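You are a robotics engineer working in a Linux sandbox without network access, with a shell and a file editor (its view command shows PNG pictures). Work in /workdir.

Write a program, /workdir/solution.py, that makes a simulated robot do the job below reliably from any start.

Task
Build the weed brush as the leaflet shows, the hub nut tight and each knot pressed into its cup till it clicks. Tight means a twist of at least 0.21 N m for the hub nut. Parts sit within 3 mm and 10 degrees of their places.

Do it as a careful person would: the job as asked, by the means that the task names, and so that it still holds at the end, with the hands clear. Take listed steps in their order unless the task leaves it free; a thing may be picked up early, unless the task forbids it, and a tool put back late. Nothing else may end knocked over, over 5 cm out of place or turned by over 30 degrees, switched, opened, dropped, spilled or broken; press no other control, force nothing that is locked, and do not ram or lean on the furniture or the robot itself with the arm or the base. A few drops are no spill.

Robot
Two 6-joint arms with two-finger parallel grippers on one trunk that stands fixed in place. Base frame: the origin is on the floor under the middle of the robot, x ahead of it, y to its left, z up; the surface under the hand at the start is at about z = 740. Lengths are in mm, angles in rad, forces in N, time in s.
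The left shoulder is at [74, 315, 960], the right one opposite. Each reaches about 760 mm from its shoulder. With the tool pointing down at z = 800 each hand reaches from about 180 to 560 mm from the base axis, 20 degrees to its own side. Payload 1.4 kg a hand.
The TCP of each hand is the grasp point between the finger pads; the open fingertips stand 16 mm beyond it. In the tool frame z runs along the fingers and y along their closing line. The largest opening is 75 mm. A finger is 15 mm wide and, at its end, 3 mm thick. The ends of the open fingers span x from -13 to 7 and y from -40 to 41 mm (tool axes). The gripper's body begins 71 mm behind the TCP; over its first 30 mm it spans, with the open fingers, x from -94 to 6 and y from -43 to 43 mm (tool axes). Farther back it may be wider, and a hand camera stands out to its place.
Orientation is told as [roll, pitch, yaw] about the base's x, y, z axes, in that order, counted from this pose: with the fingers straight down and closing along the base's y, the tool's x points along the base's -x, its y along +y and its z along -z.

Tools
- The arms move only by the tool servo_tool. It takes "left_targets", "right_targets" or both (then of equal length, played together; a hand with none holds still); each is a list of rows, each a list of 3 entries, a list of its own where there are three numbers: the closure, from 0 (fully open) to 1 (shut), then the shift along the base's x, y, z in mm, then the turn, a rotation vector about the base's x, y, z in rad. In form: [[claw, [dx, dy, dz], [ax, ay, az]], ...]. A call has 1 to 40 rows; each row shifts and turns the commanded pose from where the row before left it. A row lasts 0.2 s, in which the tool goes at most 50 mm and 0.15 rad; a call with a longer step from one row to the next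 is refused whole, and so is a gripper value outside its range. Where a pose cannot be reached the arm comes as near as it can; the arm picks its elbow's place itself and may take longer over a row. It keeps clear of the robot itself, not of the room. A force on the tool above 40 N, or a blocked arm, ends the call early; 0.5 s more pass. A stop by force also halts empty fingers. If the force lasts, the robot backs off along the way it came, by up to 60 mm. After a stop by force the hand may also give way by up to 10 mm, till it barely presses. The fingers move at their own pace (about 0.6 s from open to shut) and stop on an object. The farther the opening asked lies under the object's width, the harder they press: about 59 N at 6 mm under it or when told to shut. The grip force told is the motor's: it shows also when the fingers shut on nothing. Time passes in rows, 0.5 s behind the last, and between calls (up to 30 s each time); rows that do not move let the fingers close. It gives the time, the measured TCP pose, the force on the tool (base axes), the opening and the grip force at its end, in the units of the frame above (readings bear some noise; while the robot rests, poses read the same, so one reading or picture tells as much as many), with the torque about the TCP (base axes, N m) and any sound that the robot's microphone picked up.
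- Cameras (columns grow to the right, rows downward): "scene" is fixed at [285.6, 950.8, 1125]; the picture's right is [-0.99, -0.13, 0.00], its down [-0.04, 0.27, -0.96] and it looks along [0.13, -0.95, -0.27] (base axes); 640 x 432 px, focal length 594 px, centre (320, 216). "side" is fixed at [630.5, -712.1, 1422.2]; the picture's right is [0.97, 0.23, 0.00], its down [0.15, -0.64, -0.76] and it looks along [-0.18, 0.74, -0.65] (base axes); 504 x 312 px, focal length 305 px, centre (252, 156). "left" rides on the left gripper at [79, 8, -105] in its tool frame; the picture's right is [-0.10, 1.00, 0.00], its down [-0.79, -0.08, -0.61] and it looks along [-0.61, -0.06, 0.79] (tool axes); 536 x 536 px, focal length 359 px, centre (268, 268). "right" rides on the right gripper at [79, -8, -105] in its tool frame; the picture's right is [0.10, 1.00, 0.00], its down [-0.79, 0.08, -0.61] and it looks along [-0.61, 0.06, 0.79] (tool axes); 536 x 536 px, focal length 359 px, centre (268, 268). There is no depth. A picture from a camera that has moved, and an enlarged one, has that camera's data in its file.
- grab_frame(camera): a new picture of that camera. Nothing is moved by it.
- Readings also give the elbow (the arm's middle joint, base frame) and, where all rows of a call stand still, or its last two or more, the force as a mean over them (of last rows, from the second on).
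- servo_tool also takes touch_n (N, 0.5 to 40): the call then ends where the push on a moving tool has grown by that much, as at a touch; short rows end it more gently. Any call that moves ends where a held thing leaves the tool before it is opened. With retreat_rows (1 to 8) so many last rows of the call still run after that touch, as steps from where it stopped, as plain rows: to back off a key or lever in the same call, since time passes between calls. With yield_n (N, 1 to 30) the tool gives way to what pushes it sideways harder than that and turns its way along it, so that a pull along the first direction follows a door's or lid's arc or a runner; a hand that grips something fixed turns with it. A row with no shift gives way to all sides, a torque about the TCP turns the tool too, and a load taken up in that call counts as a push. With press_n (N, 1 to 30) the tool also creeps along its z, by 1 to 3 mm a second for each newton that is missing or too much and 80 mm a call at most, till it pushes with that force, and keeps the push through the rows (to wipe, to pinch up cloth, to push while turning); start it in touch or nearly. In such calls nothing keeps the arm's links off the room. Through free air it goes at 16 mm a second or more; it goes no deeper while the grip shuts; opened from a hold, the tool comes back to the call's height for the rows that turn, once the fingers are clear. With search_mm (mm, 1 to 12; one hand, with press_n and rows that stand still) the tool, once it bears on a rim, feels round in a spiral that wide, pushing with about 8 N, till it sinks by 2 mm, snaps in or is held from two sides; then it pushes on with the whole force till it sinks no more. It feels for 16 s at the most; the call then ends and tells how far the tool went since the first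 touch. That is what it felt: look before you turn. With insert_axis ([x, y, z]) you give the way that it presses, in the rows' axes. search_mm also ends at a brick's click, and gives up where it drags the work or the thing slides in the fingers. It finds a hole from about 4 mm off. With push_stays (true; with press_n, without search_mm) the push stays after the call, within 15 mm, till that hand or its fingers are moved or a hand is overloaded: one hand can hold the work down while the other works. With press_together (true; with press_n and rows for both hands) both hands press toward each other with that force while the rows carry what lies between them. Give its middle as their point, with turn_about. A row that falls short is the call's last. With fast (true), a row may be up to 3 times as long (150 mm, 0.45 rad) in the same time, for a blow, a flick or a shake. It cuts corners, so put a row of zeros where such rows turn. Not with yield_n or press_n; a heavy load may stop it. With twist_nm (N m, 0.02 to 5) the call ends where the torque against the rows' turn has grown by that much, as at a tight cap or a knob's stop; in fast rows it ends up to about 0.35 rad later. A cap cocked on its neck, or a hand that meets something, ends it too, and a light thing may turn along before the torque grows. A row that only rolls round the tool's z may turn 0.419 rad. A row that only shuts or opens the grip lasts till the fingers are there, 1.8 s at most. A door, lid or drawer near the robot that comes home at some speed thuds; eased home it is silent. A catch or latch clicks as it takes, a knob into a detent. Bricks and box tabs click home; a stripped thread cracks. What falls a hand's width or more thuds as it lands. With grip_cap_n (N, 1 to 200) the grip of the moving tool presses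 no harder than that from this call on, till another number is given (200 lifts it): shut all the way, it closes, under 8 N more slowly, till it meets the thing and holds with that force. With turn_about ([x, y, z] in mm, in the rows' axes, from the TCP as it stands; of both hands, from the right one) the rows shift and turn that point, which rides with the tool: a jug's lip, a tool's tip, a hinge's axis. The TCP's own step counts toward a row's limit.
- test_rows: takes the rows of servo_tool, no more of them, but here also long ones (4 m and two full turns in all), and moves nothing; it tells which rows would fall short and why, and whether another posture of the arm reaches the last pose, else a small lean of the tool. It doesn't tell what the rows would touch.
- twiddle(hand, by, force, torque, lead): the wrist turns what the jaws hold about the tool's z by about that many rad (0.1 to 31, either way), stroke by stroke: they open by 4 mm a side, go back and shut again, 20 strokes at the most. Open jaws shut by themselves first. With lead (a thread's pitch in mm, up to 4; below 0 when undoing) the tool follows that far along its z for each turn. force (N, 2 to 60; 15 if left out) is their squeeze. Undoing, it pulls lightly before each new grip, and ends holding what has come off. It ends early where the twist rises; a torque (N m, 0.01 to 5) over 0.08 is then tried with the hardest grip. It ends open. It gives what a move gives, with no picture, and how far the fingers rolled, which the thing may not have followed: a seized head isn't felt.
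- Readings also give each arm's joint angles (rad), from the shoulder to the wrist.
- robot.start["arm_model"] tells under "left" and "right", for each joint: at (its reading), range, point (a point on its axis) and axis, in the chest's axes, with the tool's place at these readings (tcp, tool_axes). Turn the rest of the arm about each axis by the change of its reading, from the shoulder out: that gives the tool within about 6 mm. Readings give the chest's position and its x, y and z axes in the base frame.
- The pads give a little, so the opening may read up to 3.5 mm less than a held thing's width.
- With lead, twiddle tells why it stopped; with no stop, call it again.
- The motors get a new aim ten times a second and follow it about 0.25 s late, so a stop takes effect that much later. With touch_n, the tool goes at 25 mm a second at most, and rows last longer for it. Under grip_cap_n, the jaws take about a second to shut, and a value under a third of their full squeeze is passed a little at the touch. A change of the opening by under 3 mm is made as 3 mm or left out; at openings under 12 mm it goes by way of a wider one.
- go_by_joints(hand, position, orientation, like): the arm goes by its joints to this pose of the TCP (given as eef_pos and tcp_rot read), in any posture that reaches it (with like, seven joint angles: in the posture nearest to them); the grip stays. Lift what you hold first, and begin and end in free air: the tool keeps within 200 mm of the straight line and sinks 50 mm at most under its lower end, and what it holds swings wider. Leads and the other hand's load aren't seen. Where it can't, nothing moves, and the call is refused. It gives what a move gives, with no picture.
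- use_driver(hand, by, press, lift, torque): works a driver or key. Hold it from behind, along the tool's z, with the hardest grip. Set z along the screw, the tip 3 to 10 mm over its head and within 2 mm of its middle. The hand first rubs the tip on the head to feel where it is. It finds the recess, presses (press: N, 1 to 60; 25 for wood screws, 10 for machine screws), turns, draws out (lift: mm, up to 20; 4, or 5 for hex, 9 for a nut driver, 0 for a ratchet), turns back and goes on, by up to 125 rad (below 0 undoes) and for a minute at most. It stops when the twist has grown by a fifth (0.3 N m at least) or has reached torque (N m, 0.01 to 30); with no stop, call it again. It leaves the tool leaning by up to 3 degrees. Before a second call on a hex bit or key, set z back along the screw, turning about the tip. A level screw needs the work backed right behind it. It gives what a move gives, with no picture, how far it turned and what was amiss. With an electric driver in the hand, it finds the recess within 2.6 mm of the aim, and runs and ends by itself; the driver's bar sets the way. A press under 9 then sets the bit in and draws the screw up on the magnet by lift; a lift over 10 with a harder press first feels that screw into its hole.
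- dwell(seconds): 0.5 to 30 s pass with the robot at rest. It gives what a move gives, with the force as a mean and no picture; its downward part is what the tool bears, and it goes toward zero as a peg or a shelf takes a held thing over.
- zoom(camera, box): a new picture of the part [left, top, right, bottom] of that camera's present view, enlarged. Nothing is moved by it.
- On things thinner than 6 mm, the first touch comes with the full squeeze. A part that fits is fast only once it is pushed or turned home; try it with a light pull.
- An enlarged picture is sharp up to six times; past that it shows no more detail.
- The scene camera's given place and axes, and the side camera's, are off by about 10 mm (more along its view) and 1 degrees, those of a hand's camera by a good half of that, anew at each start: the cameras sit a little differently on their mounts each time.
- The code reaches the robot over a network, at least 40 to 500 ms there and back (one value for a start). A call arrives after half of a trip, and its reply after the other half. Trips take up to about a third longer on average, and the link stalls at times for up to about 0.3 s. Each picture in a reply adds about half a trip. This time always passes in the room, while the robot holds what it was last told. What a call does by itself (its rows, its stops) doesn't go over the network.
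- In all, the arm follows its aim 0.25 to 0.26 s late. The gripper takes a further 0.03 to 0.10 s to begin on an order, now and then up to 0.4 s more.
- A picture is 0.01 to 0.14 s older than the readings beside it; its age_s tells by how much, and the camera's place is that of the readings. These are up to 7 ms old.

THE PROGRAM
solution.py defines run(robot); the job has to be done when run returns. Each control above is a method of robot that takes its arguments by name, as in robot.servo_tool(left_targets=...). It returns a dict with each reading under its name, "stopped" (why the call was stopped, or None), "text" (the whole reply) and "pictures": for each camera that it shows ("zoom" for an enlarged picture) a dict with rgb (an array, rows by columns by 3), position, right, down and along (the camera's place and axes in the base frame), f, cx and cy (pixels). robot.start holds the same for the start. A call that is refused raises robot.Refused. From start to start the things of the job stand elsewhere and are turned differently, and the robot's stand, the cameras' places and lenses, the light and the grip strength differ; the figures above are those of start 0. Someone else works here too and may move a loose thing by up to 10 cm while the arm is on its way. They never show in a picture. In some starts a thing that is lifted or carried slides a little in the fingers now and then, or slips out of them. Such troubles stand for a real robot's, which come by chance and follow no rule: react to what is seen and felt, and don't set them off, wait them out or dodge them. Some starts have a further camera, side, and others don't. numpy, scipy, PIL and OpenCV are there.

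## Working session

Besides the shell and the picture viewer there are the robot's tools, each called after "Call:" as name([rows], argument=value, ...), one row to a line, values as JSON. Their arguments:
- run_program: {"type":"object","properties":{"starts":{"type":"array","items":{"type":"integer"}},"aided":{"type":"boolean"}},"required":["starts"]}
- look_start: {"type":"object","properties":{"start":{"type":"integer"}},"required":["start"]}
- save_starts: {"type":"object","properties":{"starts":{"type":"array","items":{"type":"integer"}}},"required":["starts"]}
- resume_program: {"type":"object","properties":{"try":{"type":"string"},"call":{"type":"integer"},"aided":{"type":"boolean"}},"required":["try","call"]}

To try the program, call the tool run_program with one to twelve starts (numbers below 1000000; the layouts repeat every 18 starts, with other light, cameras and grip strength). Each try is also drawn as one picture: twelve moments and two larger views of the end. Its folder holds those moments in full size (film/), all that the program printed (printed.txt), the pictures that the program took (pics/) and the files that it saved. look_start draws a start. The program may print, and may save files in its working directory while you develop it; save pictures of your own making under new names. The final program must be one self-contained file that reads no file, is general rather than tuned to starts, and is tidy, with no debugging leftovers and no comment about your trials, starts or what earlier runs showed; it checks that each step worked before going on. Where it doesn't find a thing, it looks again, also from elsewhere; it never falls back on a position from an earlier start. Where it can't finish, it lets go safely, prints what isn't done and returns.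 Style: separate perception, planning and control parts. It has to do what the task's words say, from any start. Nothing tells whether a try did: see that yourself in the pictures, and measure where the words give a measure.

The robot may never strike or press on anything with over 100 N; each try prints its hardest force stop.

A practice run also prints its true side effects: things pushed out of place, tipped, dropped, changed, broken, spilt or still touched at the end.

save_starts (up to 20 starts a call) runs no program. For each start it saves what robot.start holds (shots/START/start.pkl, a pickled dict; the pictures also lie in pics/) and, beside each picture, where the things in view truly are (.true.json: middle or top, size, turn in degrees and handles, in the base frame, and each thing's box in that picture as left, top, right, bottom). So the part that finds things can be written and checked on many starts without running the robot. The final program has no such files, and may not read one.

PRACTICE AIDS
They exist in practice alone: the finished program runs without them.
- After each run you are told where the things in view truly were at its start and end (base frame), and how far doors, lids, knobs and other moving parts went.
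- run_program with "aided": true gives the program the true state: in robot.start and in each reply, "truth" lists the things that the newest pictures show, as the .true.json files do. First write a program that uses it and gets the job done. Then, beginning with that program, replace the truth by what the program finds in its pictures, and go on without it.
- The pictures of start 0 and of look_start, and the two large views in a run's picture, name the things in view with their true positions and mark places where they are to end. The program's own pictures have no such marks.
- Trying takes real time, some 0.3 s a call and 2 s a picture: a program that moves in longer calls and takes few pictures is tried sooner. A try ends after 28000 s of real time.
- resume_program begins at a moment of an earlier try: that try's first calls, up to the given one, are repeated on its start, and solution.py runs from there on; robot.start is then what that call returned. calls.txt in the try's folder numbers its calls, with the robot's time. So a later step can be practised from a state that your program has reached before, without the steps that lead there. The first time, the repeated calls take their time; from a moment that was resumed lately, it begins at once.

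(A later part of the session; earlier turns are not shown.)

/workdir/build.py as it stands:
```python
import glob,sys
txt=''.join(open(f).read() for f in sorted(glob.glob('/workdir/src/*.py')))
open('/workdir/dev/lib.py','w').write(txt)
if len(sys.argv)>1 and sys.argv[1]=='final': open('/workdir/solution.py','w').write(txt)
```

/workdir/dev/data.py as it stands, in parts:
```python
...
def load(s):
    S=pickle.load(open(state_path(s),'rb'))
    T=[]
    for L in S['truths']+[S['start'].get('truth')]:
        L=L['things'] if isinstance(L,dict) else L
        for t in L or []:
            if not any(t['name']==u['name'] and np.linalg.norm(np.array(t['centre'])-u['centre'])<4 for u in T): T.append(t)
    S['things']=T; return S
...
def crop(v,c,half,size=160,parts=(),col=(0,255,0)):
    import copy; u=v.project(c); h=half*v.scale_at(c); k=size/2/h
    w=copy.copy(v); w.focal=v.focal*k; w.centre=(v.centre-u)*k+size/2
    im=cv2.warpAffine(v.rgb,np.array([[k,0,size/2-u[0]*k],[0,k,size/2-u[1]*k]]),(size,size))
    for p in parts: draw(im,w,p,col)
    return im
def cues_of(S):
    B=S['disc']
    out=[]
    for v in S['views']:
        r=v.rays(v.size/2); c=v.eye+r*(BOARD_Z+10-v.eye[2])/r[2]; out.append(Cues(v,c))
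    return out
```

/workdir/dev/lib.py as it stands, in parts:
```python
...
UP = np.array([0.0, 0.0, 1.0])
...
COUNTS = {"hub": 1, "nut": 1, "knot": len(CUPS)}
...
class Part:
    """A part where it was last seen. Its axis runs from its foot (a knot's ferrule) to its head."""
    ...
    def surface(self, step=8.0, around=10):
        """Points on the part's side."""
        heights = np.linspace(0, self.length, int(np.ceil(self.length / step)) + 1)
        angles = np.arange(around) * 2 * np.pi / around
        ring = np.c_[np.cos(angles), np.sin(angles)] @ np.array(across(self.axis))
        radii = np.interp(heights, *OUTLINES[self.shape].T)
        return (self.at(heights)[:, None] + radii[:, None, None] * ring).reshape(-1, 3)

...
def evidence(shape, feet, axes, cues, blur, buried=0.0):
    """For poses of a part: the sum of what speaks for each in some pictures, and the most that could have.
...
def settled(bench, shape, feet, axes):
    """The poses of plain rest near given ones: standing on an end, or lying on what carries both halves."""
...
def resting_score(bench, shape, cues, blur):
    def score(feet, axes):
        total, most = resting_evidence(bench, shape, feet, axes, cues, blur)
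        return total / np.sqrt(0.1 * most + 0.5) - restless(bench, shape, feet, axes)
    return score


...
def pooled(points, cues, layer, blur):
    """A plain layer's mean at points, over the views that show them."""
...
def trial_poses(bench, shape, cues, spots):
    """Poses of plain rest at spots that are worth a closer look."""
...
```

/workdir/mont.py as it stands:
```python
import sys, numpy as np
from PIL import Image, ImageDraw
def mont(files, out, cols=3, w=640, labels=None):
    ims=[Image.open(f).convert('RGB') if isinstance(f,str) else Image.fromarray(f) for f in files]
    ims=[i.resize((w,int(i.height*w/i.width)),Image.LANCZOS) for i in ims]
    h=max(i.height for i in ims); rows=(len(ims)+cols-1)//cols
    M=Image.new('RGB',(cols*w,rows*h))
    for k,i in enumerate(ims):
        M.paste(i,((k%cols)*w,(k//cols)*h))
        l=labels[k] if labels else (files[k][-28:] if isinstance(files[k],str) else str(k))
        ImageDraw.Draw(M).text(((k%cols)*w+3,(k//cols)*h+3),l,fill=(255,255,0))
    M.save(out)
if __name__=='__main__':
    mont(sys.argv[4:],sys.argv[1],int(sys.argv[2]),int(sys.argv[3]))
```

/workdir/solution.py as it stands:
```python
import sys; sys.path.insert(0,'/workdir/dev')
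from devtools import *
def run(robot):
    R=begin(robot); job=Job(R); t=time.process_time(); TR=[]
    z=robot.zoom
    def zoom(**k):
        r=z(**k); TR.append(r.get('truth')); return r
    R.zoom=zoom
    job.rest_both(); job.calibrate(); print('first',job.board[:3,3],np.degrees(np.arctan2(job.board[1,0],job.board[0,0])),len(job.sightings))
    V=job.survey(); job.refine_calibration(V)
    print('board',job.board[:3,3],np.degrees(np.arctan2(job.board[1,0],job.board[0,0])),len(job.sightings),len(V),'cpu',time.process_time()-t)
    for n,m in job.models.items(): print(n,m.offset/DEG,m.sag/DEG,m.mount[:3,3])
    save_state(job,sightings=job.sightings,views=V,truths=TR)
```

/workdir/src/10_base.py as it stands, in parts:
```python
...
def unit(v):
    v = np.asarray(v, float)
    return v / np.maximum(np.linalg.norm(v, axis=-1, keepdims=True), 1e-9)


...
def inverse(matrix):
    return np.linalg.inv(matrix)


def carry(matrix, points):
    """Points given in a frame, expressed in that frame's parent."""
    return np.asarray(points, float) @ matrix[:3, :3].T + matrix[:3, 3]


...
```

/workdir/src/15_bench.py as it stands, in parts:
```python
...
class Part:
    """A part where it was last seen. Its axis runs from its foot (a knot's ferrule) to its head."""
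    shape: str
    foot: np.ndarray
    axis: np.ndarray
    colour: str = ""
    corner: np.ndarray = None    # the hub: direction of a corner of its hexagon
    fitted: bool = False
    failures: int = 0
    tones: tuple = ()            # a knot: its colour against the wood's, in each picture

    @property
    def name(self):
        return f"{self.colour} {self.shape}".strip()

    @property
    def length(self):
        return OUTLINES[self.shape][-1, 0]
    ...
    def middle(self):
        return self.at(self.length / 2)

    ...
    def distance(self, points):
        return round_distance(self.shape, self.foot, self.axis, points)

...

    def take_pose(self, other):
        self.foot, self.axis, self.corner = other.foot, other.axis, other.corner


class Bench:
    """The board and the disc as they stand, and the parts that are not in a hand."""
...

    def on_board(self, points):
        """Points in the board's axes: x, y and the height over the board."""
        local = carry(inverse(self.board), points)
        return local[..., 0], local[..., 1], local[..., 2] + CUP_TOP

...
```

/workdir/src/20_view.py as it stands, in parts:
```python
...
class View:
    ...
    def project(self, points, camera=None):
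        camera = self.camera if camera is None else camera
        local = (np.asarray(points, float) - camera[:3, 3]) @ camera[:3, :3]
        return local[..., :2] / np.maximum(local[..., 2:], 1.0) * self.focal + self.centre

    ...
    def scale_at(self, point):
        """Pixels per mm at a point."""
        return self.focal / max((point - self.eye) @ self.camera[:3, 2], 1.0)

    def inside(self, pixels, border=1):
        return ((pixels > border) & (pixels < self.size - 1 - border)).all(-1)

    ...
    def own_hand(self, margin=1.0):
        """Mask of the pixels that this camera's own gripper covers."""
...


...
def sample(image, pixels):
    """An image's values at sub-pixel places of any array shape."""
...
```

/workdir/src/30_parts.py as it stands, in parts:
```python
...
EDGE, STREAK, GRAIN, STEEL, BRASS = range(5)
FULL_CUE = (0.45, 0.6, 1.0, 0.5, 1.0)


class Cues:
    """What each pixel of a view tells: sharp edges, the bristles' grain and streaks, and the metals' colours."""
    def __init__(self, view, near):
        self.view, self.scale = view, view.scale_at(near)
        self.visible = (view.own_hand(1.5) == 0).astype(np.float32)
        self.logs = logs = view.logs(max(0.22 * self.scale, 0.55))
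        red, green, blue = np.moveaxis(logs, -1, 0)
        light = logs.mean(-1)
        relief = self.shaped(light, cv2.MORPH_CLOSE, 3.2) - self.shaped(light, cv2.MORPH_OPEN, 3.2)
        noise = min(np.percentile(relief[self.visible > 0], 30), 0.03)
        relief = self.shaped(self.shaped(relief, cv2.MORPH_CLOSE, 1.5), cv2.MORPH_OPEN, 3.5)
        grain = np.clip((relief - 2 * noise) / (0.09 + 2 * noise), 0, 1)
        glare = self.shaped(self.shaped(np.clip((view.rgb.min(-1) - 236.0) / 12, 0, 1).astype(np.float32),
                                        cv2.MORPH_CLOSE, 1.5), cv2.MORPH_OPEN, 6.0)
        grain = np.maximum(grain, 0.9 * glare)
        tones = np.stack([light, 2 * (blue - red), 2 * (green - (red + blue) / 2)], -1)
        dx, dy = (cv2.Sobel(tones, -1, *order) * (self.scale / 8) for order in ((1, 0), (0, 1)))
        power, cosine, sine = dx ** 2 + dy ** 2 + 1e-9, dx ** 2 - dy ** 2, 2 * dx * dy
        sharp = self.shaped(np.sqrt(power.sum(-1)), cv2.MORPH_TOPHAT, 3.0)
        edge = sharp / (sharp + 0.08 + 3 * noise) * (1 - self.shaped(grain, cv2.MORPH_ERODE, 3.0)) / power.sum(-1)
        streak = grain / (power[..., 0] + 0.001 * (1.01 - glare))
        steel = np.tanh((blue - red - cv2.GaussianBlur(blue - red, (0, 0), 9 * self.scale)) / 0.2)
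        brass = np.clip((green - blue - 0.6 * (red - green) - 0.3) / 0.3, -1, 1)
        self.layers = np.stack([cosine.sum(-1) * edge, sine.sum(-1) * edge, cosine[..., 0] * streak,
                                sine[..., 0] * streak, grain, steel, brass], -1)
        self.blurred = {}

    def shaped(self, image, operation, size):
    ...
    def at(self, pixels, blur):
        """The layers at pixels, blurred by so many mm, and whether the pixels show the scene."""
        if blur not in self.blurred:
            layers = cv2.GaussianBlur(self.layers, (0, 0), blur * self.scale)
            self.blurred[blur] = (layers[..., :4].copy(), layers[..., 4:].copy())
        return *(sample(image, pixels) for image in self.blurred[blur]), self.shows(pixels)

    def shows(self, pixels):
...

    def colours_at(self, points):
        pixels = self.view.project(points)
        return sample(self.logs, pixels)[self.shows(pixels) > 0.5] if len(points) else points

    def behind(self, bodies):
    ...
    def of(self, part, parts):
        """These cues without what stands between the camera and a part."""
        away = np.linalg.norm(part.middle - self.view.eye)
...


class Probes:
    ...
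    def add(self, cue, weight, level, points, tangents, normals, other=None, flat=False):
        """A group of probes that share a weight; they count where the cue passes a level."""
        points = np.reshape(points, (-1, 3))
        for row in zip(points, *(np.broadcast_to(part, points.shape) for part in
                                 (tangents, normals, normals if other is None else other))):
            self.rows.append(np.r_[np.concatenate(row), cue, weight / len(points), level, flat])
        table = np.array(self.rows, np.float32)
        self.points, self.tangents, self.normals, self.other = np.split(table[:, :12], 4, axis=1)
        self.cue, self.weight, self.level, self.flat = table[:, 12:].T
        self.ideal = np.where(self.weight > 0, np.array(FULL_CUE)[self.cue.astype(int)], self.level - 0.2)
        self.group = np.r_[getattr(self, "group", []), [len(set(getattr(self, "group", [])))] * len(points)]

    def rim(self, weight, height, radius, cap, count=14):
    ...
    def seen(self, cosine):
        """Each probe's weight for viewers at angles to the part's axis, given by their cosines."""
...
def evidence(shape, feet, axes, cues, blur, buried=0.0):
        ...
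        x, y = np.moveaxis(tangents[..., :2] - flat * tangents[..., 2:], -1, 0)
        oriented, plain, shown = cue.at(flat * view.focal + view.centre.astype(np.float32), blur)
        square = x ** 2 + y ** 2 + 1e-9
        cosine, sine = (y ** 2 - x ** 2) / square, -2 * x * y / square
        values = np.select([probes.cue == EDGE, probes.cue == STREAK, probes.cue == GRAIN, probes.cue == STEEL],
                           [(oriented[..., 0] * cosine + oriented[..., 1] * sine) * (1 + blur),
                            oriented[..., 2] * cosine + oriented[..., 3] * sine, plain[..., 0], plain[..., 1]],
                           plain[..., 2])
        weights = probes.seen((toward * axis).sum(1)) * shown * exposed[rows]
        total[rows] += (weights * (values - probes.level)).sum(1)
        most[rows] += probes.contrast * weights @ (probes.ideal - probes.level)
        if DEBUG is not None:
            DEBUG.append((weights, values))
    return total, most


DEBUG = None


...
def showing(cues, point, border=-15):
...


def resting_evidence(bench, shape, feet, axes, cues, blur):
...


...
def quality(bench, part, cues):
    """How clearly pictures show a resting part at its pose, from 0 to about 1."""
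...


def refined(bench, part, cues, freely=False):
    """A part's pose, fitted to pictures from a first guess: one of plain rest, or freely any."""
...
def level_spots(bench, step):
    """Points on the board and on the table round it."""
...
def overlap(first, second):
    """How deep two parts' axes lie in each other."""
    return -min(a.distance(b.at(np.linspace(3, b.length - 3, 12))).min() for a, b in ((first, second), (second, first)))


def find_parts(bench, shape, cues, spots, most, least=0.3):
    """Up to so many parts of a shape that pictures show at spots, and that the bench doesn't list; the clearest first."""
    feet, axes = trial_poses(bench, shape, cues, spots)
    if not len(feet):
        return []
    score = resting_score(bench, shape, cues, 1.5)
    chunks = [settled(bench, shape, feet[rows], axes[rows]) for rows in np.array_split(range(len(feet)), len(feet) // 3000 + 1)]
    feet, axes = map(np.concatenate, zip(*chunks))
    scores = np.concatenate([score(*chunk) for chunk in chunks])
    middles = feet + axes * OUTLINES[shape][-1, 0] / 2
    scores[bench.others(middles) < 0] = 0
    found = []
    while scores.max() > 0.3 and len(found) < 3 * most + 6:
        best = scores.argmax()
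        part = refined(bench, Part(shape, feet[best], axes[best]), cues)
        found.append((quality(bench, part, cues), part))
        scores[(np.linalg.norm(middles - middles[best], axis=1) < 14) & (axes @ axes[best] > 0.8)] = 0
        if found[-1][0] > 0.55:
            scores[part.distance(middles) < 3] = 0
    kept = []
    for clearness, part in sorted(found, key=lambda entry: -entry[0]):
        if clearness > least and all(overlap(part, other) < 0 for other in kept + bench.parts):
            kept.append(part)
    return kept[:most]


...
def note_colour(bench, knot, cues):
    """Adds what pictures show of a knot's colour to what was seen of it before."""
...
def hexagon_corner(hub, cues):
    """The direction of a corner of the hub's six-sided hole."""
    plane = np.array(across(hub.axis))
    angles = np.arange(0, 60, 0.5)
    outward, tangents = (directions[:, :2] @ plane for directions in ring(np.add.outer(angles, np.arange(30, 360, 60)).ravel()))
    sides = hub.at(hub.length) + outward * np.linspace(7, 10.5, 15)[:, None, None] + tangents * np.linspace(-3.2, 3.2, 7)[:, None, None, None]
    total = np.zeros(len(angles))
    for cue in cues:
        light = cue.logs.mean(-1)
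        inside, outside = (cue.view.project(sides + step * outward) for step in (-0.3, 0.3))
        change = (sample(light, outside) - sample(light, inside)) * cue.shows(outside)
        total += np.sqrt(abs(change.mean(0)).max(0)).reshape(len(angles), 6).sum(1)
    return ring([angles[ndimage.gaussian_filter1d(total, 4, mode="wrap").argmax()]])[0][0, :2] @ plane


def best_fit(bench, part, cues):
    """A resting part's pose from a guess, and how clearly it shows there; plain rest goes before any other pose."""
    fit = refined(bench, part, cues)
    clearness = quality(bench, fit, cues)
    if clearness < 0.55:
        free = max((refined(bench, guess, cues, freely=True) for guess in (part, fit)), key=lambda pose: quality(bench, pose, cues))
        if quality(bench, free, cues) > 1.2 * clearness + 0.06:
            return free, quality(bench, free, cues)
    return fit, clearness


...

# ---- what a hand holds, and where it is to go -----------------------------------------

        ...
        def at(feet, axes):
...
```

```bash
cd /workdir && python3 - <<'E'
import re
p='src/30_parts.py'; s=open(p).read()
s=s.replace('''        self.logs = logs = view.logs(max(0.22 * self.scale, 0.55))
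''','''        logs = self.logs()
''')
s=s.replace('''        self.layers = np.stack([cosine.sum(-1) * edge, sine.sum(-1) * edge, cosine[..., 0] * streak,
                                sine[..., 0] * streak, grain, steel, brass], -1)
        self.blurred = {}
''','''        oriented = [cosine.sum(-1) * edge, sine.sum(-1) * edge, cosine[..., 0] * streak, sine[..., 0] * streak]
        self.layers = [(np.stack(layers, -1) * CUE_STEPS).astype(np.int16) for layers in (oriented, [grain, steel, brass])]
        self.blurred = {}

    def logs(self):
        return self.view.logs(max(0.22 * self.scale, 0.55))
''')
s=s.replace('''FULL_CUE = (0.45, 0.6, 1.0, 0.5, 1.0)
''','''FULL_CUE = (0.45, 0.6, 1.0, 0.5, 1.0)
CUE_STEPS = np.float32(8000)
''')
s=s.replace('''        if blur not in self.blurred:
            layers = cv2.GaussianBlur(self.layers, (0, 0), blur * self.scale)
            self.blurred[blur] = (layers[..., :4].copy(), layers[..., 4:].copy())
        return *(sample(image, pixels) for image in self.blurred[blur]), self.shows(pixels)
''','''        step = max(int(blur * self.scale / 1.4), 1)
        if blur not in self.blurred:
            self.blurred[blur] = [cv2.GaussianBlur(image, (0, 0), blur * self.scale)[::step, ::step].copy()
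                                  for image in self.layers]
        return *(sample(image, pixels / step) / CUE_STEPS for image in self.blurred[blur]), self.shows(pixels)
''')
s=s.replace('''        pixels = self.view.project(points)
        return sample(self.logs, pixels)[self.shows(pixels) > 0.5] if len(points) else points
''','''        pixels = self.view.project(points)
        return sample(self.logs(), pixels)[self.shows(pixels) > 0.5] if len(points) else points
''')
s=s.replace("light = cue.logs.mean(-1)","light = cue.logs().mean(-1)")
s=s.replace('''        self.group = np.r_[getattr(self, "group", []), [len(set(getattr(self, "group", [])))] * len(points)]
''','')
s=s.replace('''        if DEBUG is not None:
            DEBUG.append((weights, values))
    return total, most


DEBUG = None
''','''    return total, most
''')
s=s.replace("len(feet) // 3000 + 1","len(feet) // 1000 + 1")
s=s.replace('''        found.append((quality(bench, part, cues), part))
        scores[(np.linalg.norm(middles - middles[best], axis=1) < 14) & (axes @ axes[best] > 0.8)] = 0
        if found[-1][0] > 0.55:
            scores[part.distance(middles) < 3] = 0
    kept = []
    for clearness, part in sorted(found, key=lambda entry: -entry[0]):
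        if clearness > least and all(overlap(part, other) < 0 for other in kept + bench.parts):
            kept.append(part)
    return kept[:most]
''','''        part.clearness = quality(bench, part, cues)
        found.append(part)
        scores[(np.linalg.norm(middles - middles[best], axis=1) < 14) & (axes @ axes[best] > 0.8)] = 0
        if part.clearness > 0.55:
            scores[part.distance(middles) < 3] = 0
    return [part for part in found if part.clearness > 0.28]
''')
s=s.replace('''def find_parts(bench, shape, cues, spots, most, least=0.3):
    """Up to so many parts of a shape that pictures show at spots, and that the bench doesn't list; the clearest first."""''','''def find_parts(bench, shape, cues, spots, tries):
    """Rival poses of parts of a shape that pictures show at spots, and that the bench doesn't list."""''')
s=s.replace("while scores.max() > 0.3 and len(found) < 3 * most + 6:","while scores.max() > 0.3 and len(found) < tries:")
a=s.index("def best_fit("); b=s.index("# ---- what a hand holds")
s=s[:a]+'''def refit(bench, part, cues):
    """Fits a resting part anew: its pose, in which plain rest goes before any other, and its colour or its hexagon."""
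    fit = refined(bench, part, cues)
    clearness = quality(bench, fit, cues)
    if clearness < 0.55:
        free = max((refined(bench, guess, cues, freely=True) for guess in (part, fit)), key=lambda pose: quality(bench, pose, cues))
        if quality(bench, free, cues) > 1.2 * clearness + 0.06:
            fit, clearness = free, quality(bench, free, cues)
    part.foot, part.axis, part.clearness = fit.foot, fit.axis, clearness
    if part.shape == "knot":
        note_colour(bench, part, cues)
    if part.shape == "hub":
        part.corner = hexagon_corner(part, showing(cues, part.middle))


def review_patch(bench, views, spots, shapes):
    """Checks the listed parts at some spots, and gives the rival poses of further ones."""
    cues = []
    for view in views:
        shown = spots[view.inside(view.project(spots), 10)]
        if len(shown) > 0.12 * len(spots):
            cues.append(Cues(view, shown.mean(0) + 10 * UP))
    for part in [part for part in bench.parts if not part.fitted and cdist([part.middle[:2]], spots[:, :2]).min() < 4]:
        clear = [cue.of(part, bench.parts) for cue in showing(cues, part.middle, 5)]
        if resting_evidence(bench, part.shape, part.foot[None], part.axis[None], clear, 0.5)[1][0] > 2.2:
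            refit(bench, part, clear)
            if part.clearness < 0.33:
                bench.parts.remove(part)
    found = [part for shape in shapes for part in find_parts(bench, shape, cues, spots, 16 if shape == "knot" else 4)]
    found = without_rivals(found, bench.parts)
    for part in found:
        refit(bench, part, [cue.of(part, bench.parts + found) for cue in showing(cues, part.middle, -35)])
    return found


def without_rivals(parts, listed):
    """The clearest of some parts that lie neither in each other nor in listed ones."""
    kept = []
    for part in sorted(parts, key=lambda part: -part.clearness):
        if all(overlap(part, other) < 0 for other in kept + listed if np.linalg.norm(part.middle - other.middle) < 70):
            kept.append(part)
    return kept


def review(bench, views, spots):
    """Brings the bench's list of loose parts up to date with what pictures show of some spots."""
    shapes = [shape for shape in COUNTS if shape == "knot" or not bench.listed(shape)]
    patches = np.array_split(spots, len(spots) // 5000 + 1)
    found = [part for patch in patches for part in review_patch(bench, views, patch, shapes)]
    for part in without_rivals(found, bench.parts):
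        missing = COUNTS[part.shape] - len(bench.listed(part.shape))
        if part.clearness > 0.3 if missing > 0 else part.shape == "knot" and part.clearness > 0.5:
            bench.parts.append(part)


'''+s[b:]
open(p,'w').write(s)
p='src/15_bench.py'; s=open(p).read()
s=s.replace('''    fitted: bool = False
''','''    fitted: bool = False
    clearness: float = 0.0       # with which it last showed
''')
s=s.replace('''
    def take_pose(self, other):
        self.foot, self.axis, self.corner = other.foot, other.axis, other.corner
''','')
s=s.replace('''    def on_board(self, points):''','''    def listed(self, shape):
        return [part for part in self.parts if part.shape == shape]

    def on_board(self, points):''')
open(p,'w').write(s)
E
python3 build.py; cat > tmp/mem.py <<'E'
import sys; sys.path.insert(0,'/workdir/dev')
from data import *
import resource, collections
for s in map(int,sys.argv[1:]):
    S=load(s); t=time.process_time()
    b=Bench(S['disc']); review(b,S['views'],level_spots(b,3.0))
    err=[]; 
    for T in S['things']:
        sh=T['name'].split()[-1]
        if sh not in COUNTS: continue
        L=b.listed(sh); 
        if not L: err.append((T['name'],'none')); continue
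        p=min(L,key=lambda p:np.linalg.norm(p.middle-T['centre'])); e=np.linalg.norm(p.middle-T['centre']-[.8,0,.4])
        if e>3.5 or (sh=='knot' and p.name!=T['name']): err.append((T['name'],p.name,round(e,1)))
    print(s,'MB',resource.getrusage(0).ru_maxrss//1024,'cpu',round(time.process_time()-t),dict(collections.Counter(p.name for p in b.parts)),'minq',np.sort([p.clearness for p in b.parts])[:3],err,flush=True)
    pickle.dump((S['models'],b),open(f'tmp/bench{s}.pkl','wb'))
E
(OMP_NUM_THREADS=1 ./py tmp/mem.py 18 19 20 21 22 23 24 25 26 > tmp/a.txt 2>&1 & OMP_NUM_THREADS=1 ./py tmp/mem.py 27 28 29 30 31 32 33 34 35 > tmp/b.txt 2>&1; wait); cat tmp/a.txt tmp/b.txt
```

```text
18 MB 270 cpu 14 {'brown knot': 6, 'white knot': 6, 'black knot': 6, 'hub': 1, 'nut': 1} minq [0.55 0.58 0.61] [('brown knot', 'brown knot', np.float64(3.7))]
19 MB 273 cpu 15 {'brown knot': 6, 'black knot': 6, 'white knot': 6, 'nut': 1, 'hub': 1} minq [0.49 0.52 0.57] []
20 MB 276 cpu 16 {'brown knot': 6, 'hub': 1, 'white knot': 6, 'black knot': 6, 'nut': 1} minq [0.39 0.44 0.5 ] []
21 MB 284 cpu 16 {'brown knot': 6, 'nut': 1, 'white knot': 6, 'black knot': 6, 'hub': 1} minq [0.44 0.45 0.47] []
22 MB 284 cpu 15 {'nut': 1, 'black knot': 6, 'white knot': 6, 'brown knot': 6, 'hub': 1} minq [0.57 0.59 0.59] [('hub nut', 'nut', np.float64(9.4))]
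23 MB 284 cpu 17 {'black knot': 6, 'hub': 1, 'brown knot': 6, 'white knot': 6, 'nut': 1} minq [0.45 0.57 0.61] [('brown knot', 'brown knot', np.float64(3.7))]
24 MB 284 cpu 14 {'nut': 1, 'brown knot': 6, 'black knot': 6, 'white knot': 6, 'hub': 1} minq [0.51 0.55 0.58] [('drive hub', 'hub', np.float64(4.2))]
25 MB 293 cpu 15 {'nut': 1, 'black knot': 6, 'hub': 1, 'white knot': 6, 'brown knot': 6} minq [0.42 0.54 0.55] []
26 MB 293 cpu 15 {'nut': 1, 'black knot': 6, 'brown knot': 6, 'hub': 1, 'white knot': 5} minq [0.41 0.54 0.57] [('white knot', 'white knot', np.float64(88.9)), ('brown knot', 'brown knot', np.float64(3.5))]
27 MB 269 cpu 14 {'white knot': 6, 'nut': 1, 'black knot': 6, 'brown knot': 6, 'hub': 1} minq [0.51 0.53 0.53] []
28 MB 287 cpu 18 {'white knot': 6, 'black knot': 6, 'brown knot': 6, 'nut': 1, 'hub': 1} minq [0.46 0.5  0.52] [('hub nut', 'nut', np.float64(4.8))]
29 MB 287 cpu 15 {'black knot': 6, 'nut': 1, 'white knot': 6, 'brown knot': 6, 'hub': 1} minq [0.46 0.46 0.52] []
30 MB 291 cpu 15 {'black knot': 6, 'brown knot': 6, 'white knot': 6, 'hub': 1, 'nut': 1} minq [0.54 0.55 0.61] []
31 MB 291 cpu 19 {'brown knot': 6, 'white knot': 6, 'black knot': 6, 'nut': 1, 'hub': 1} minq [0.35 0.46 0.49] []
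32 MB 291 cpu 15 {'white knot': 6, 'brown knot': 6, 'black knot': 6, 'hub': 1, 'nut': 1} minq [0.57 0.62 0.62] []
33 MB 291 cpu 15 {'white knot': 6, 'brown knot': 6, 'nut': 1, 'black knot': 5, 'hub': 1} minq [0.47 0.56 0.59] [('brown knot', 'brown knot', np.float64(5.2)), ('brown knot', 'brown knot', np.float64(3.9))]
34 MB 318 cpu 20 {'brown knot': 5, 'black knot': 6, 'nut': 1, 'white knot': 4, 'hub': 1} minq [0.31 0.44 0.46] [('drive hub', 'hub', np.float64(8.6)), ('white knot', 'black knot', np.float64(49.1)), ('white knot', 'white knot', np.float64(11.8)), ('white knot', 'brown knot', np.float64(89.6)), ('brown knot', 'white knot', np.float64(98.5))]
35 MB 318 cpu 13 {'white knot': 6, 'nut': 1, 'black knot': 5, 'brown knot': 6, 'knot': 1, 'hub': 1} minq [0.56 0.57 0.58] [('brown knot', 'brown knot', np.float64(4.4))]
```

```bash
cd /workdir && sed -i 's/if len(shown) > 0.12 \* len(spots):/if len(shown) > 0.02 * len(spots):/; s/16 if shape == "knot" else 4/28 if shape == "knot" else 5/' src/30_parts.py && python3 build.py && (OMP_NUM_THREADS=1 ./py tmp/mem.py 22 26 28 > tmp/a.txt 2>&1 & OMP_NUM_THREADS=1 ./py tmp/mem.py 33 34 24 > tmp/b.txt 2>&1; wait); cat tmp/a.txt tmp/b.txt; cat > tmp/show.py <<'E'
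import sys; sys.path.insert(0,'/workdir/dev')
from data import *
ims=[];lab=[]
for a in sys.argv[1:]:
    s,name=a.split(':'); S=load(int(s)); m,b=pickle.load(open(f'tmp/bench{s}.pkl','rb'))
    for T in S['things']:
        if name in T['name']:
            c=np.array(T['centre'],float); P=[p for p in b.parts if np.linalg.norm(p.middle-c)<50]
            if name=='knot' and any(np.linalg.norm(p.middle-c)<6 for p in P): continue
            print(s,T['name'],c,T.get('tilt'),[(p.name,p.middle,p.axis,round(p.clearness,2)) for p in P])
            for v in S['views']:
                if v.inside(v.project(c),5): ims.append(crop(v,c,50,200,P)); lab.append(f"{s} {T['name']}")
mont.mont(ims,'tmp/m.png',6,200,lab)
E
./py tmp/show.py 22:nut 34:hub 34:knot 26:knot
```

```text
22 MB 299 cpu 16 {'nut': 1, 'black knot': 6, 'white knot': 6, 'brown knot': 6, 'hub': 1} minq [0.57 0.59 0.59] [('hub nut', 'nut', np.float64(9.4))]
26 MB 305 cpu 17 {'nut': 1, 'black knot': 6, 'brown knot': 6, 'hub': 1, 'white knot': 5} minq [0.41 0.54 0.57] [('white knot', 'white knot', np.float64(88.9)), ('brown knot', 'brown knot', np.float64(3.5))]
28 MB 318 cpu 21 {'white knot': 6, 'black knot': 6, 'brown knot': 6, 'nut': 1, 'hub': 1} minq [0.46 0.5  0.52] [('hub nut', 'nut', np.float64(4.8))]
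33 MB 290 cpu 16 {'white knot': 6, 'brown knot': 6, 'black knot': 5, 'nut': 1, 'hub': 1} minq [0.47 0.56 0.59] [('brown knot', 'brown knot', np.float64(5.2)), ('brown knot', 'brown knot', np.float64(3.9))]
34 MB 330 cpu 21 {'brown knot': 5, 'black knot': 6, 'nut': 1, 'white knot': 4, 'hub': 1} minq [0.31 0.44 0.46] [('drive hub', 'hub', np.float64(8.6)), ('white knot', 'black knot', np.float64(49.1)), ('white knot', 'white knot', np.float64(11.8)), ('white knot', 'brown knot', np.float64(89.6)), ('brown knot', 'white knot', np.float64(98.5))]
24 MB 330 cpu 16 {'nut': 1, 'brown knot': 6, 'black knot': 6, 'white knot': 6, 'hub': 1} minq [0.51 0.55 0.58] [('drive hub', 'hub', np.float64(4.2))]
22 hub nut [ 276. -368.  759.] 0 [('nut', array([ 275.77, -365.18,  750.5 ]), array([0., 0., 1.]), np.float64(1.06))]
34 drive hub [199.  39. 754.] 20 [('hub', array([196.7,  35. , 747.5]), array([0., 0., 1.]), np.float64(0.44))]
34 hub nut [ 486. -192.  759.] 0 [('nut', array([ 487.29, -191.57,  759.5 ]), array([0., 0., 1.]), np.float64(0.72))]
34 white knot [ 634. -186.  758.] 85 [('black knot', array([ 658.75, -143.09,  758.75]), array([ 0.99, -0.07,  0.09]), np.float64(0.46))]
34 white knot [ 658. -291.  779.] 0 [('white knot', array([ 651.49, -291.36,  788.7 ]), array([-0.16, -0.08,  0.98]), np.float64(0.62))]
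34 white knot [ 541. -313.  754.] 75 []
34 brown knot [ 597. -367.  755.] 95 []
26 white knot [326. 361. 758.] 85 []
```

View /workdir/tmp/m.png

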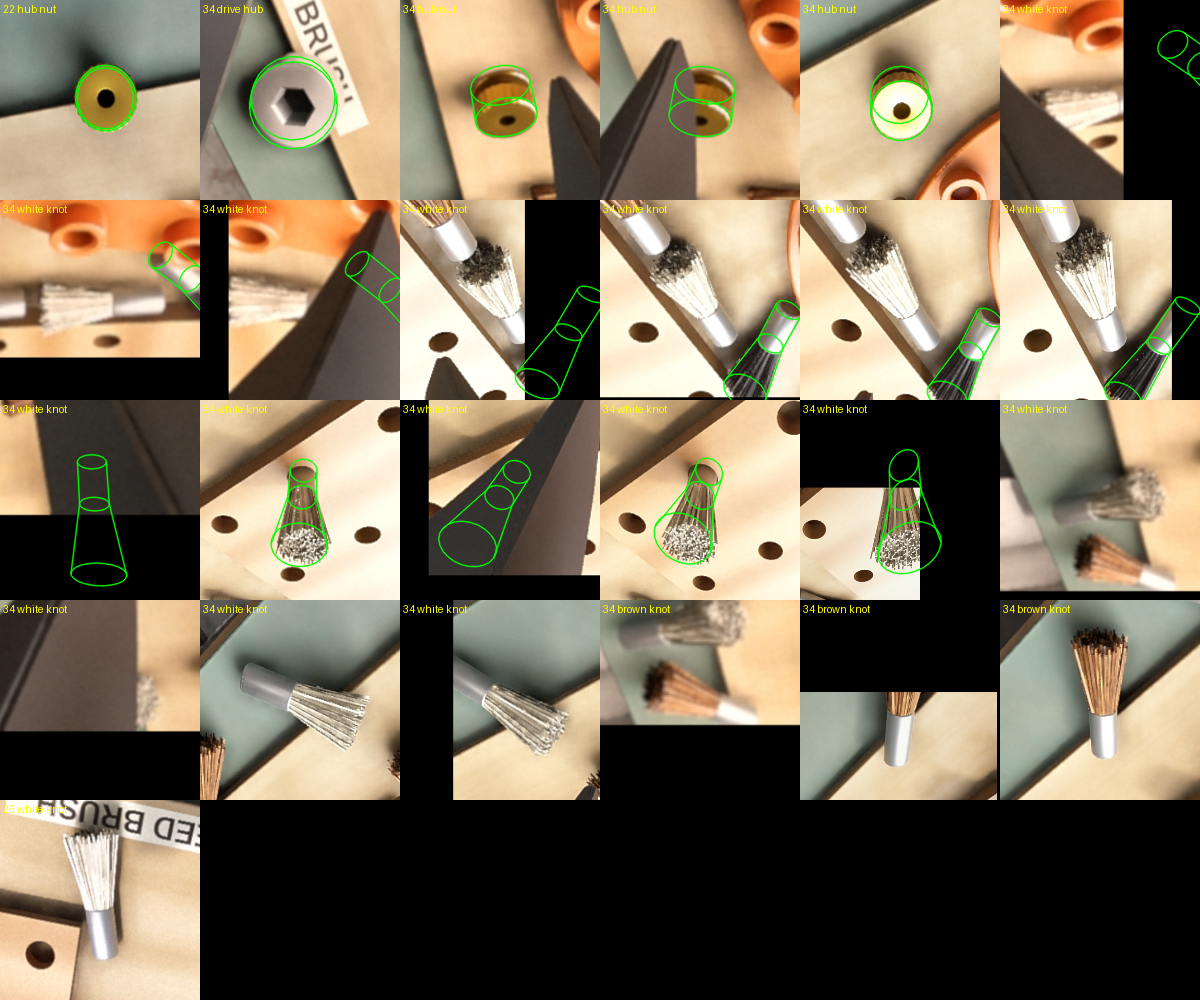

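```bash
cd /workdir && cat > tmp/dbg.py <<'E'
import sys; sys.path.insert(0,'/workdir/dev')
from data import *
s=int(sys.argv[1]); S=load(s); C=[np.array(eval(a),float) for a in sys.argv[2:]]
b=Bench(S['disc'])
fp=lib.find_parts; rf=lib.refit
def near(p): return any(np.linalg.norm(p.middle-c)<35 for c in C)
def f(*a):
    r=fp(*a); print('patch',a[1],len(a[2]),len(r),[(p.middle,round(p.clearness,2)) for p in r if near(p)]); return r
def g(b,p,c):
    q=p.clearness; rf(b,p,c)
    if near(p): print('  refit',p.name,p.middle,p.axis,round(q,2),round(p.clearness,2),len(c))
lib.find_parts=f; lib.refit=g
review(b,S['views'],level_spots(b,3.0))
E
OMP_NUM_THREADS=1 ./py tmp/dbg.py 34 634,-186,758 541,-313,754 597,-367,755 658,-291,779 | grep -v '\[\]$'; OMP_NUM_THREADS=1 ./py tmp/dbg.py 26 326,361,758 | grep -v '\[\]$'
```

```text
patch knot 11 3 [(array([ 658.81, -291.64,  779.5 ]), np.float64(0.66)), (array([ 644.57, -291.56,  791.5 ]), np.float64(0.35))]
  refit knot [ 658.28 -291.63  779.5 ] [0. 0. 1.] 0.66 0.62 7
  refit white knot [ 651.49 -291.36  788.7 ] [-0.16 -0.08  0.98] 0.35 0.62 6
```

```bash
cd /workdir && cat > tmp/dbg2.py <<'E'
import sys; sys.path.insert(0,'/workdir/dev')
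from data import *
s=int(sys.argv[1]); S=load(s); C=[np.array(eval(a),float) for a in sys.argv[2:]]
b=Bench(S['disc']); cues=cues_of(S); spots=level_spots(b,3.0)
for c in C:
    sp=spots[np.linalg.norm(spots[:,:2]-c[:2],axis=1)<40]
    print(c,'grain',pooled(sp+10*UP,cues,0,3.0).max(),[ (round(pooled(sp+10*UP,[q],0,3.0).max(),2)) for q in showing(cues,c,0)])
    feet,axes=settled(b,'knot',*trial_poses(b,'knot',cues,sp)); print(len(feet))
    if len(feet):
        sc=resting_score(b,'knot',cues,1.5)(feet,axes); i=sc.argmax(); print(sc.max(),feet[i]+30.5*axes[i],axes[i])
        p=refined(b,Part('knot',feet[i],axes[i]),cues); print(p.middle,quality(b,p,cues))
E
OMP_NUM_THREADS=1 ./py tmp/dbg2.py 34 634,-186,758 541,-313,754 597,-367,755;  OMP_NUM_THREADS=1 ./py tmp/dbg2.py 26 326,361,758; cat tmp/benches.py
```

```text
[ 634. -186.  758.] grain 0.8334405941538292 [np.float64(0.4), np.float64(0.71), np.float64(0.65), np.float64(0.95), np.float64(0.92), np.float64(0.95), np.float64(0.95)]
566
2.3206517632966266 [ 633.02 -188.81  758.75] [-0.7  -0.7   0.09]
[ 633.44 -185.63  758.75] 0.3217708571633584
[ 541. -313.  754.] grain 0.9220491667262843 [np.float64(0.81), np.float64(0.49), np.float64(0.95), np.float64(0.95)]
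1011
3.4069190549164383 [ 540.28 -312.58  754.59] [0.25 0.94 0.24]
[ 540.83 -311.71  754.59] 0.43863162413697143
[ 597. -367.  755.] grain 0.8585245882878538 [np.float64(0.66), np.float64(0.95), np.float64(0.95)]
1133
5.314798432390087 [ 596.54 -366.55  754.47] [-1.    0.   -0.06]
[ 596.9  -366.29  754.47] 0.6570256796768046
[326. 361. 758.] grain 0.9058333578563872 [np.float64(0.91)]
710
0.6570827888344426 [317.43 363.81 758.75] [-1.    0.    0.09]
[313.92 363.59 758.75] 0.22029844560338102
import sys; sys.path.insert(0,'/workdir/dev')
from data import *
from collections import Counter
for s in range(18,36):
    S=load(s); b=Bench(S['disc']); C=cues_of(S); X=pickle.load(open(f'tmp/others{s}.pkl','rb')); K=pickle.load(open(f'tmp/knots{s}.pkl','rb'))[:18]
    for k in K: k.tones=(); note_colour(b,k,C)
    h=X['hub'][0]
    if h.score<1: h2=refined(b,refined(b,h,C,True),C,True); print('hub',quality(b,h2,C),h2.middle,h2.axis,[t['centre'] for t in S['things'] if 'hub'==t['name'][-3:]]); h=h2
    b.parts=[h,X['nut'][0]]+K
    print(s,dict(Counter(k.colour for k in K)),end='; ')
    pickle.dump((S['models'],b),open(f'tmp/bench{s}.pkl','wb'))
```

```bash
cd /workdir && cat >> tmp/dbg.py <<'E'
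E
cat > tmp/dbg3.py <<'E'
import sys; sys.path.insert(0,'/workdir/dev')
from data import *
s=int(sys.argv[1]); S=load(s)
b=Bench(S['disc'])
rf=lib.refined
def g(b,p,c,freely=False):
    r=rf(b,p,c,freely)
    if p.shape=='knot' and not p.clearness: print('   ',p.middle,p.axis,'->',r.middle,r.axis,round(quality(b,r,c),2))
    return r
lib.refined=g
spots=level_spots(b,3.0); P=np.array_split(spots,len(spots)//5000+1)
for p in P[1:3]:
    print(b.on_board(p)[1].min(),b.on_board(p)[1].max()); review_patch(b,S['views'],p,['knot'])
E
OMP_NUM_THREADS=1 ./py tmp/dbg3.py 34
```

```text
-350.00000000000006 -232.99999999999994
    [ 790.6  -308.96  758.75] [0.26 0.96 0.09] -> [ 794.63 -311.29  758.75] [0.39 0.92 0.09] 0.71
    [ 658.32 -290.66  779.5 ] [0. 0. 1.] -> [ 658.81 -291.64  779.5 ] [0. 0. 1.] 0.66
    [ 643.75 -292.46  791.5 ] [0. 0. 1.] -> [ 644.57 -291.56  791.5 ] [0. 0. 1.] 0.35
    [ 700.68 -288.32  770.75] [-1.    0.    0.09] -> [ 700.54 -288.56  770.75] [-1.    0.    0.09] 0.11
    [ 790.1  -284.69  765.16] [-0.   -0.99 -0.12] -> [ 795.3  -284.88  764.75] [-0.03 -0.99 -0.11] 0.16
    [ 805.86 -278.16  758.75] [-0.5  -0.86  0.09] -> [ 801.76 -286.44  758.75] [-0.42 -0.9   0.09] 0.18
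-233.00000000000006 -118.99999999999994
    [ 586.23 -235.37  758.75] [-0.7  -0.7   0.09] -> [ 584.55 -234.41  758.75] [-0.74 -0.66  0.09] 0.54
    [716.03 -97.1  758.75] [-0.7   0.7   0.09] -> [714.86 -97.99 758.75] [-0.66  0.74  0.09] 0.54
    [ 661.44 -141.92  758.75] [1.   0.   0.09] -> [ 658.75 -143.11  758.75] [ 0.99 -0.07  0.09] 0.46
    [ 776.89 -148.99  758.75] [-0.96 -0.26  0.09] -> [ 774.05 -149.92  758.75] [-0.93 -0.37  0.09] 0.31
    [ 540.28 -312.58  754.59] [0.25 0.94 0.24] -> [ 540.92 -311.8   754.59] [0.2  0.95 0.24] 0.21
    [687.04 -76.57 763.75] [ 0.71 -0.71 -0.07] -> [687.34 -78.02 763.75] [ 0.74 -0.67 -0.07] 0.11
```

```bash
cd /workdir && cat > tmp/dbg4.py <<'E'
import sys; sys.path.insert(0,'/workdir/dev')
from data import *
S=load(34); b=Bench(S['disc']); cues=cues_of(S)
spots=level_spots(b,3.0); P=np.array_split(spots,len(spots)//5000+1)[2]
ims=[];lab=[]
for c,ax in (([540.83,-311.71,754.59],[0.2,0.95,0.24]),([633.44,-185.63,758.75],[-0.7,-0.7,0.09])):
  p=Part('knot',np.array(c)-30.5*unit(ax),unit(ax))
  for q in showing(cues,p.middle,-35):
    v=q.view; shown=P[v.inside(v.project(P),10)]
    r=[round(float(x[0]),1) for x in evidence('knot',p.foot[None],p.axis[None],[q],0.5)]
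    if len(shown)>100:
        q2=Cues(v,shown.mean(0)+10*UP); r2=[round(float(x[0]),1) for x in evidence('knot',p.foot[None],p.axis[None],[q2],0.5)]+[round(q2.scale,2)]
    else: r2=None
    print(round(v.scale_at(p.middle),2),round(q.scale,2),r,r2,len(shown)); ims.append(crop(v,p.middle,45,200,[p])); lab.append(str(r))
mont.mont(ims,'tmp/m.png',6,200,lab)
E
OMP_NUM_THREADS=1 ./py tmp/dbg4.py
```

```text
1.22 1.99 [0.8, 5.7] [-1.7, 5.7, np.float64(1.27)] 2647
1.18 1.99 [0.6, 1.0] [-0.8, 1.0, np.float64(1.22)] 3923
2.42 2.03 [3.5, 5.6] [3.3, 5.6, np.float64(1.94)] 3155
2.02 2.04 [3.0, 5.1] [3.0, 5.1, np.float64(1.73)] 3236
1.24 2.04 [0.0, 0.0] None 0
1.37 1.99 [-1.0, 1.7] [-1.2, 1.7, np.float64(1.27)] 2647
1.23 1.99 [-1.4, 5.7] [-2.4, 5.7, np.float64(1.22)] 3923
1.22 2.06 [0.0, 0.0] None 0
1.32 1.95 [-0.7, 1.8] [-1.5, 1.8, np.float64(1.24)] 2756
1.84 2.03 [2.1, 4.6] [1.8, 4.6, np.float64(1.94)] 3155
1.58 2.04 [2.7, 5.7] [2.1, 5.7, np.float64(1.73)] 3236
1.98 1.98 [2.3, 5.8] [2.1, 5.8, np.float64(1.74)] 3452
2.5 1.91 [1.7, 5.7] [2.0, 5.7, np.float64(2.05)] 2528
```

View /workdir/tmp/m.png

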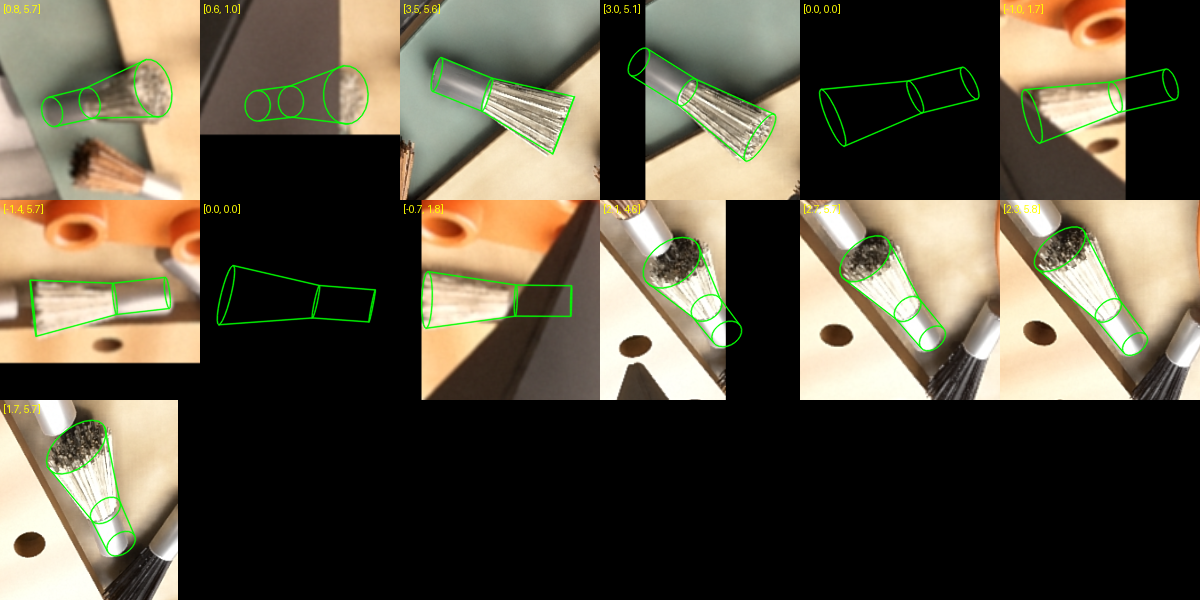

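```bash
cd /workdir && python3 - <<'E'
p='src/30_parts.py'; s=open(p).read()
s=s.replace("self.view, self.scale = view, view.scale_at(near)","self.view, self.scale = view, max(view.scale_at(near), 2.0)")
s=s.replace('''        weights = probes.seen((toward * axis).sum(1)) * shown * exposed[rows]
''','''        sharpness = np.clip((view.focal / points[:, :1, 2] - 1.1) / 0.7, 0.05, 1)
        weights = probes.seen((toward * axis).sum(1)) * shown * exposed[rows] * sharpness
''')
s=s.replace('''    """How deep two parts' axes lie in each other."""
    return -min(a.distance(b.at(np.linspace(3, b.length - 3, 12))).min() for a, b in ((first, second), (second, first)))''','''    """How deep two parts lie in each other."""
    return -min(a.distance(np.r_[b.surface(4.0, 16), b.at(np.linspace(0, b.length, 8))]).min()
                for a, b in ((first, second), (second, first)))''')
s=s.replace("overlap(part, other) < 0 for other","overlap(part, other) < 5.5 for other")
s=s.replace('''        if quality(bench, free, cues) > 1.2 * clearness + 0.06:
            fit, clearness = free, quality(bench, free, cues)''','''        if 0.83 * quality(bench, free, cues) - 0.05 > clearness:
            fit, clearness = free, 0.9 * quality(bench, free, cues)''')
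open(p,'w').write(s)
E
python3 build.py; cat > tmp/edge.py <<'E'
import sys; sys.path.insert(0,'/workdir/dev')
from data import *
for s in (18,19,20,22,24,28,33,34):
    S=load(s); B=S['disc']; out=[]
    xs=np.arange(-195,-160,0.25)
    for v in S['views']:
        for y in (-380,-300,-200,-100,0,100,200):
            P=carry(B,np.c_[xs,0*xs+y,0*xs-22]); px=v.project(P)
            if v.inside(px).all() and not sample(v.own_hand(3),px).any() and v.scale_at(P[0])>1.8:
                g=abs(np.gradient(sample(v.logs(0.7),px).astype(float),axis=0)).sum(1); e=carry(inverse(B),v.eye)[0]
                out.append((round(xs[g.argmax()],1),int(e)))
    print(s,B[:2,3],sorted(out))
E
./py tmp/edge.py | sed 's/np.float64//g'; (OMP_NUM_THREADS=1 ./py tmp/mem.py 18 19 20 21 22 23 24 25 26 > tmp/a.txt 2>&1 & OMP_NUM_THREADS=1 ./py tmp/mem.py 27 28 29 30 31 32 33 34 35 > tmp/b.txt 2>&1; wait); cat tmp/a.txt tmp/b.txt | sed "s/np.float64//g; s/ knot//g; s/'//g"
```

```text
18 [506.21  30.49] [((-182.2), -181), ((-182.2), -181), ((-181.8), -194), ((-181.0), -194), ((-181.0), -194), ((-180.8), -181), ((-180.5), -181), ((-180.2), -210), ((-180.2), -210), ((-180.0), -204), ((-179.8), -204)]
19 [505.98  29.92] [((-181.8), -180), ((-181.5), -179), ((-181.2), -189), ((-181.0), -180), ((-181.0), -180), ((-180.5), -189), ((-180.0), -212), ((-180.0), -212), ((-171.8), -180), ((-162.8), -179)]
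20 [456.44 -19.52] [((-187.2), -207), ((-182.0), -197), ((-181.8), -181), ((-181.8), -181), ((-181.5), -179), ((-181.2), -181), ((-181.2), -181), ((-181.2), -181), ((-180.5), -197), ((-165.5), -179), ((-162.2), -207)]
22 [456.24 -19.39] [((-181.2), -180), ((-181.0), -180), ((-181.0), -180), ((-181.0), -179), ((-181.0), -179), ((-180.8), -189), ((-180.8), -189), ((-180.5), -188), ((-180.5), -179), ((-180.2), -188)]
24 [456.87  31.44] [((-180.2), -180), ((-180.2), -180), ((-180.0), -180), ((-180.0), -178), ((-179.8), -195), ((-179.8), -190), ((-179.8), -190), ((-179.8), -180), ((-179.8), -178), ((-179.5), -180), ((-175.5), -195)]
28 [555.97  30.4 ] [((-183.0), -221), ((-182.5), -210), ((-182.2), -210), ((-182.0), -222), ((-182.0), -222), ((-181.2), -221), ((-181.2), -221), ((-180.8), -227), ((-180.8), -227), ((-180.0), -236), ((-180.0), -236)]
33 [456.49  30.35] [((-189.8), -200), ((-180.8), -179), ((-180.8), -177), ((-180.5), -180), ((-180.2), -200), ((-180.2), -180), ((-180.2), -180), ((-180.2), -179), ((-179.8), -199), ((-179.8), -199), ((-175.5), -177)]
34 [548.9  -45.44] [((-180.5), -159), ((-180.0), -281), ((-180.0), -281), ((-180.0), -241), ((-180.0), -154), ((-179.8), -266), ((-179.8), -266), ((-179.8), -241), ((-179.8), -241)]
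18 MB 283 cpu 17 {brown: 6, white: 6, black: 6, nut: 1, hub: 1} minq [0.56 0.59 0.64] [(brown, brown, (3.7))]
19 MB 288 cpu 17 {brown: 6, black: 6, white: 6, nut: 1, hub: 1} minq [0.5  0.52 0.58] []
20 MB 290 cpu 19 {brown: 6, hub: 1, black: 6, white: 6, nut: 1} minq [0.39 0.45 0.51] []
21 MB 290 cpu 19 {brown: 6, nut: 1, white: 6, black: 6, hub: 1} minq [0.46 0.49 0.52] []
22 MB 290 cpu 17 {nut: 1, black: 6, white: 6, brown: 6, hub: 1} minq [0.58 0.59 0.59] [(hub nut, nut, (9.4))]
23 MB 290 cpu 19 {black: 6, hub: 1, brown: 6, white: 6, nut: 1} minq [0.46 0.57 0.61] [(brown, brown, (3.7))]
24 MB 293 cpu 16 {nut: 1, brown: 6, black: 6, white: 6, hub: 1} minq [0.5  0.59 0.6 ] [(drive hub, hub, (4.2))]
25 MB 293 cpu 19 {nut: 1, black: 6, white: 6, hub: 1, brown: 6} minq [0.49 0.56 0.57] []
26 MB 295 cpu 20 {nut: 1, black: 6, brown: 6, white: 5, hub: 1} minq [0.49 0.57 0.57] [(white, white, (88.9)), (brown, brown, (3.5))]
27 MB 280 cpu 16 {white: 6, nut: 1, black: 6, brown: 6, hub: 1} minq [0.52 0.54 0.55] []
28 MB 293 cpu 20 {white: 6, black: 6, brown: 6, hub: 1, nut: 1} minq [0.52 0.53 0.53] []
29 MB 294 cpu 18 {black: 6, white: 6, nut: 1, brown: 6, hub: 1} minq [0.46 0.46 0.54] []
30 MB 294 cpu 17 {black: 6, brown: 6, white: 6, hub: 1, nut: 1} minq [0.57 0.58 0.61] []
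31 MB 294 cpu 19 {brown: 6, black: 6, white: 6, nut: 1, hub: 1} minq [0.36 0.49 0.51] []
32 MB 297 cpu 17 {white: 6, brown: 6, black: 6, nut: 1, hub: 1} minq [0.57 0.62 0.64] []
33 MB 297 cpu 18 {white: 6, brown: 6, black: 6, nut: 1, hub: 1} minq [0.32 0.48 0.56] [(brown, brown, (5.1)), (brown, brown, (4.2))]
34 MB 297 cpu 26 {brown: 6, nut: 1, black: 6, white: 6, hub: 1} minq [0.44 0.52 0.55] [(drive hub, hub, (8.6))]
35 MB 297 cpu 18 {black: 5, nut: 1, white: 6, brown: 6, hub: 1, knot: 1} minq [0.56 0.57 0.58] [(brown, brown, (4.5))]
```

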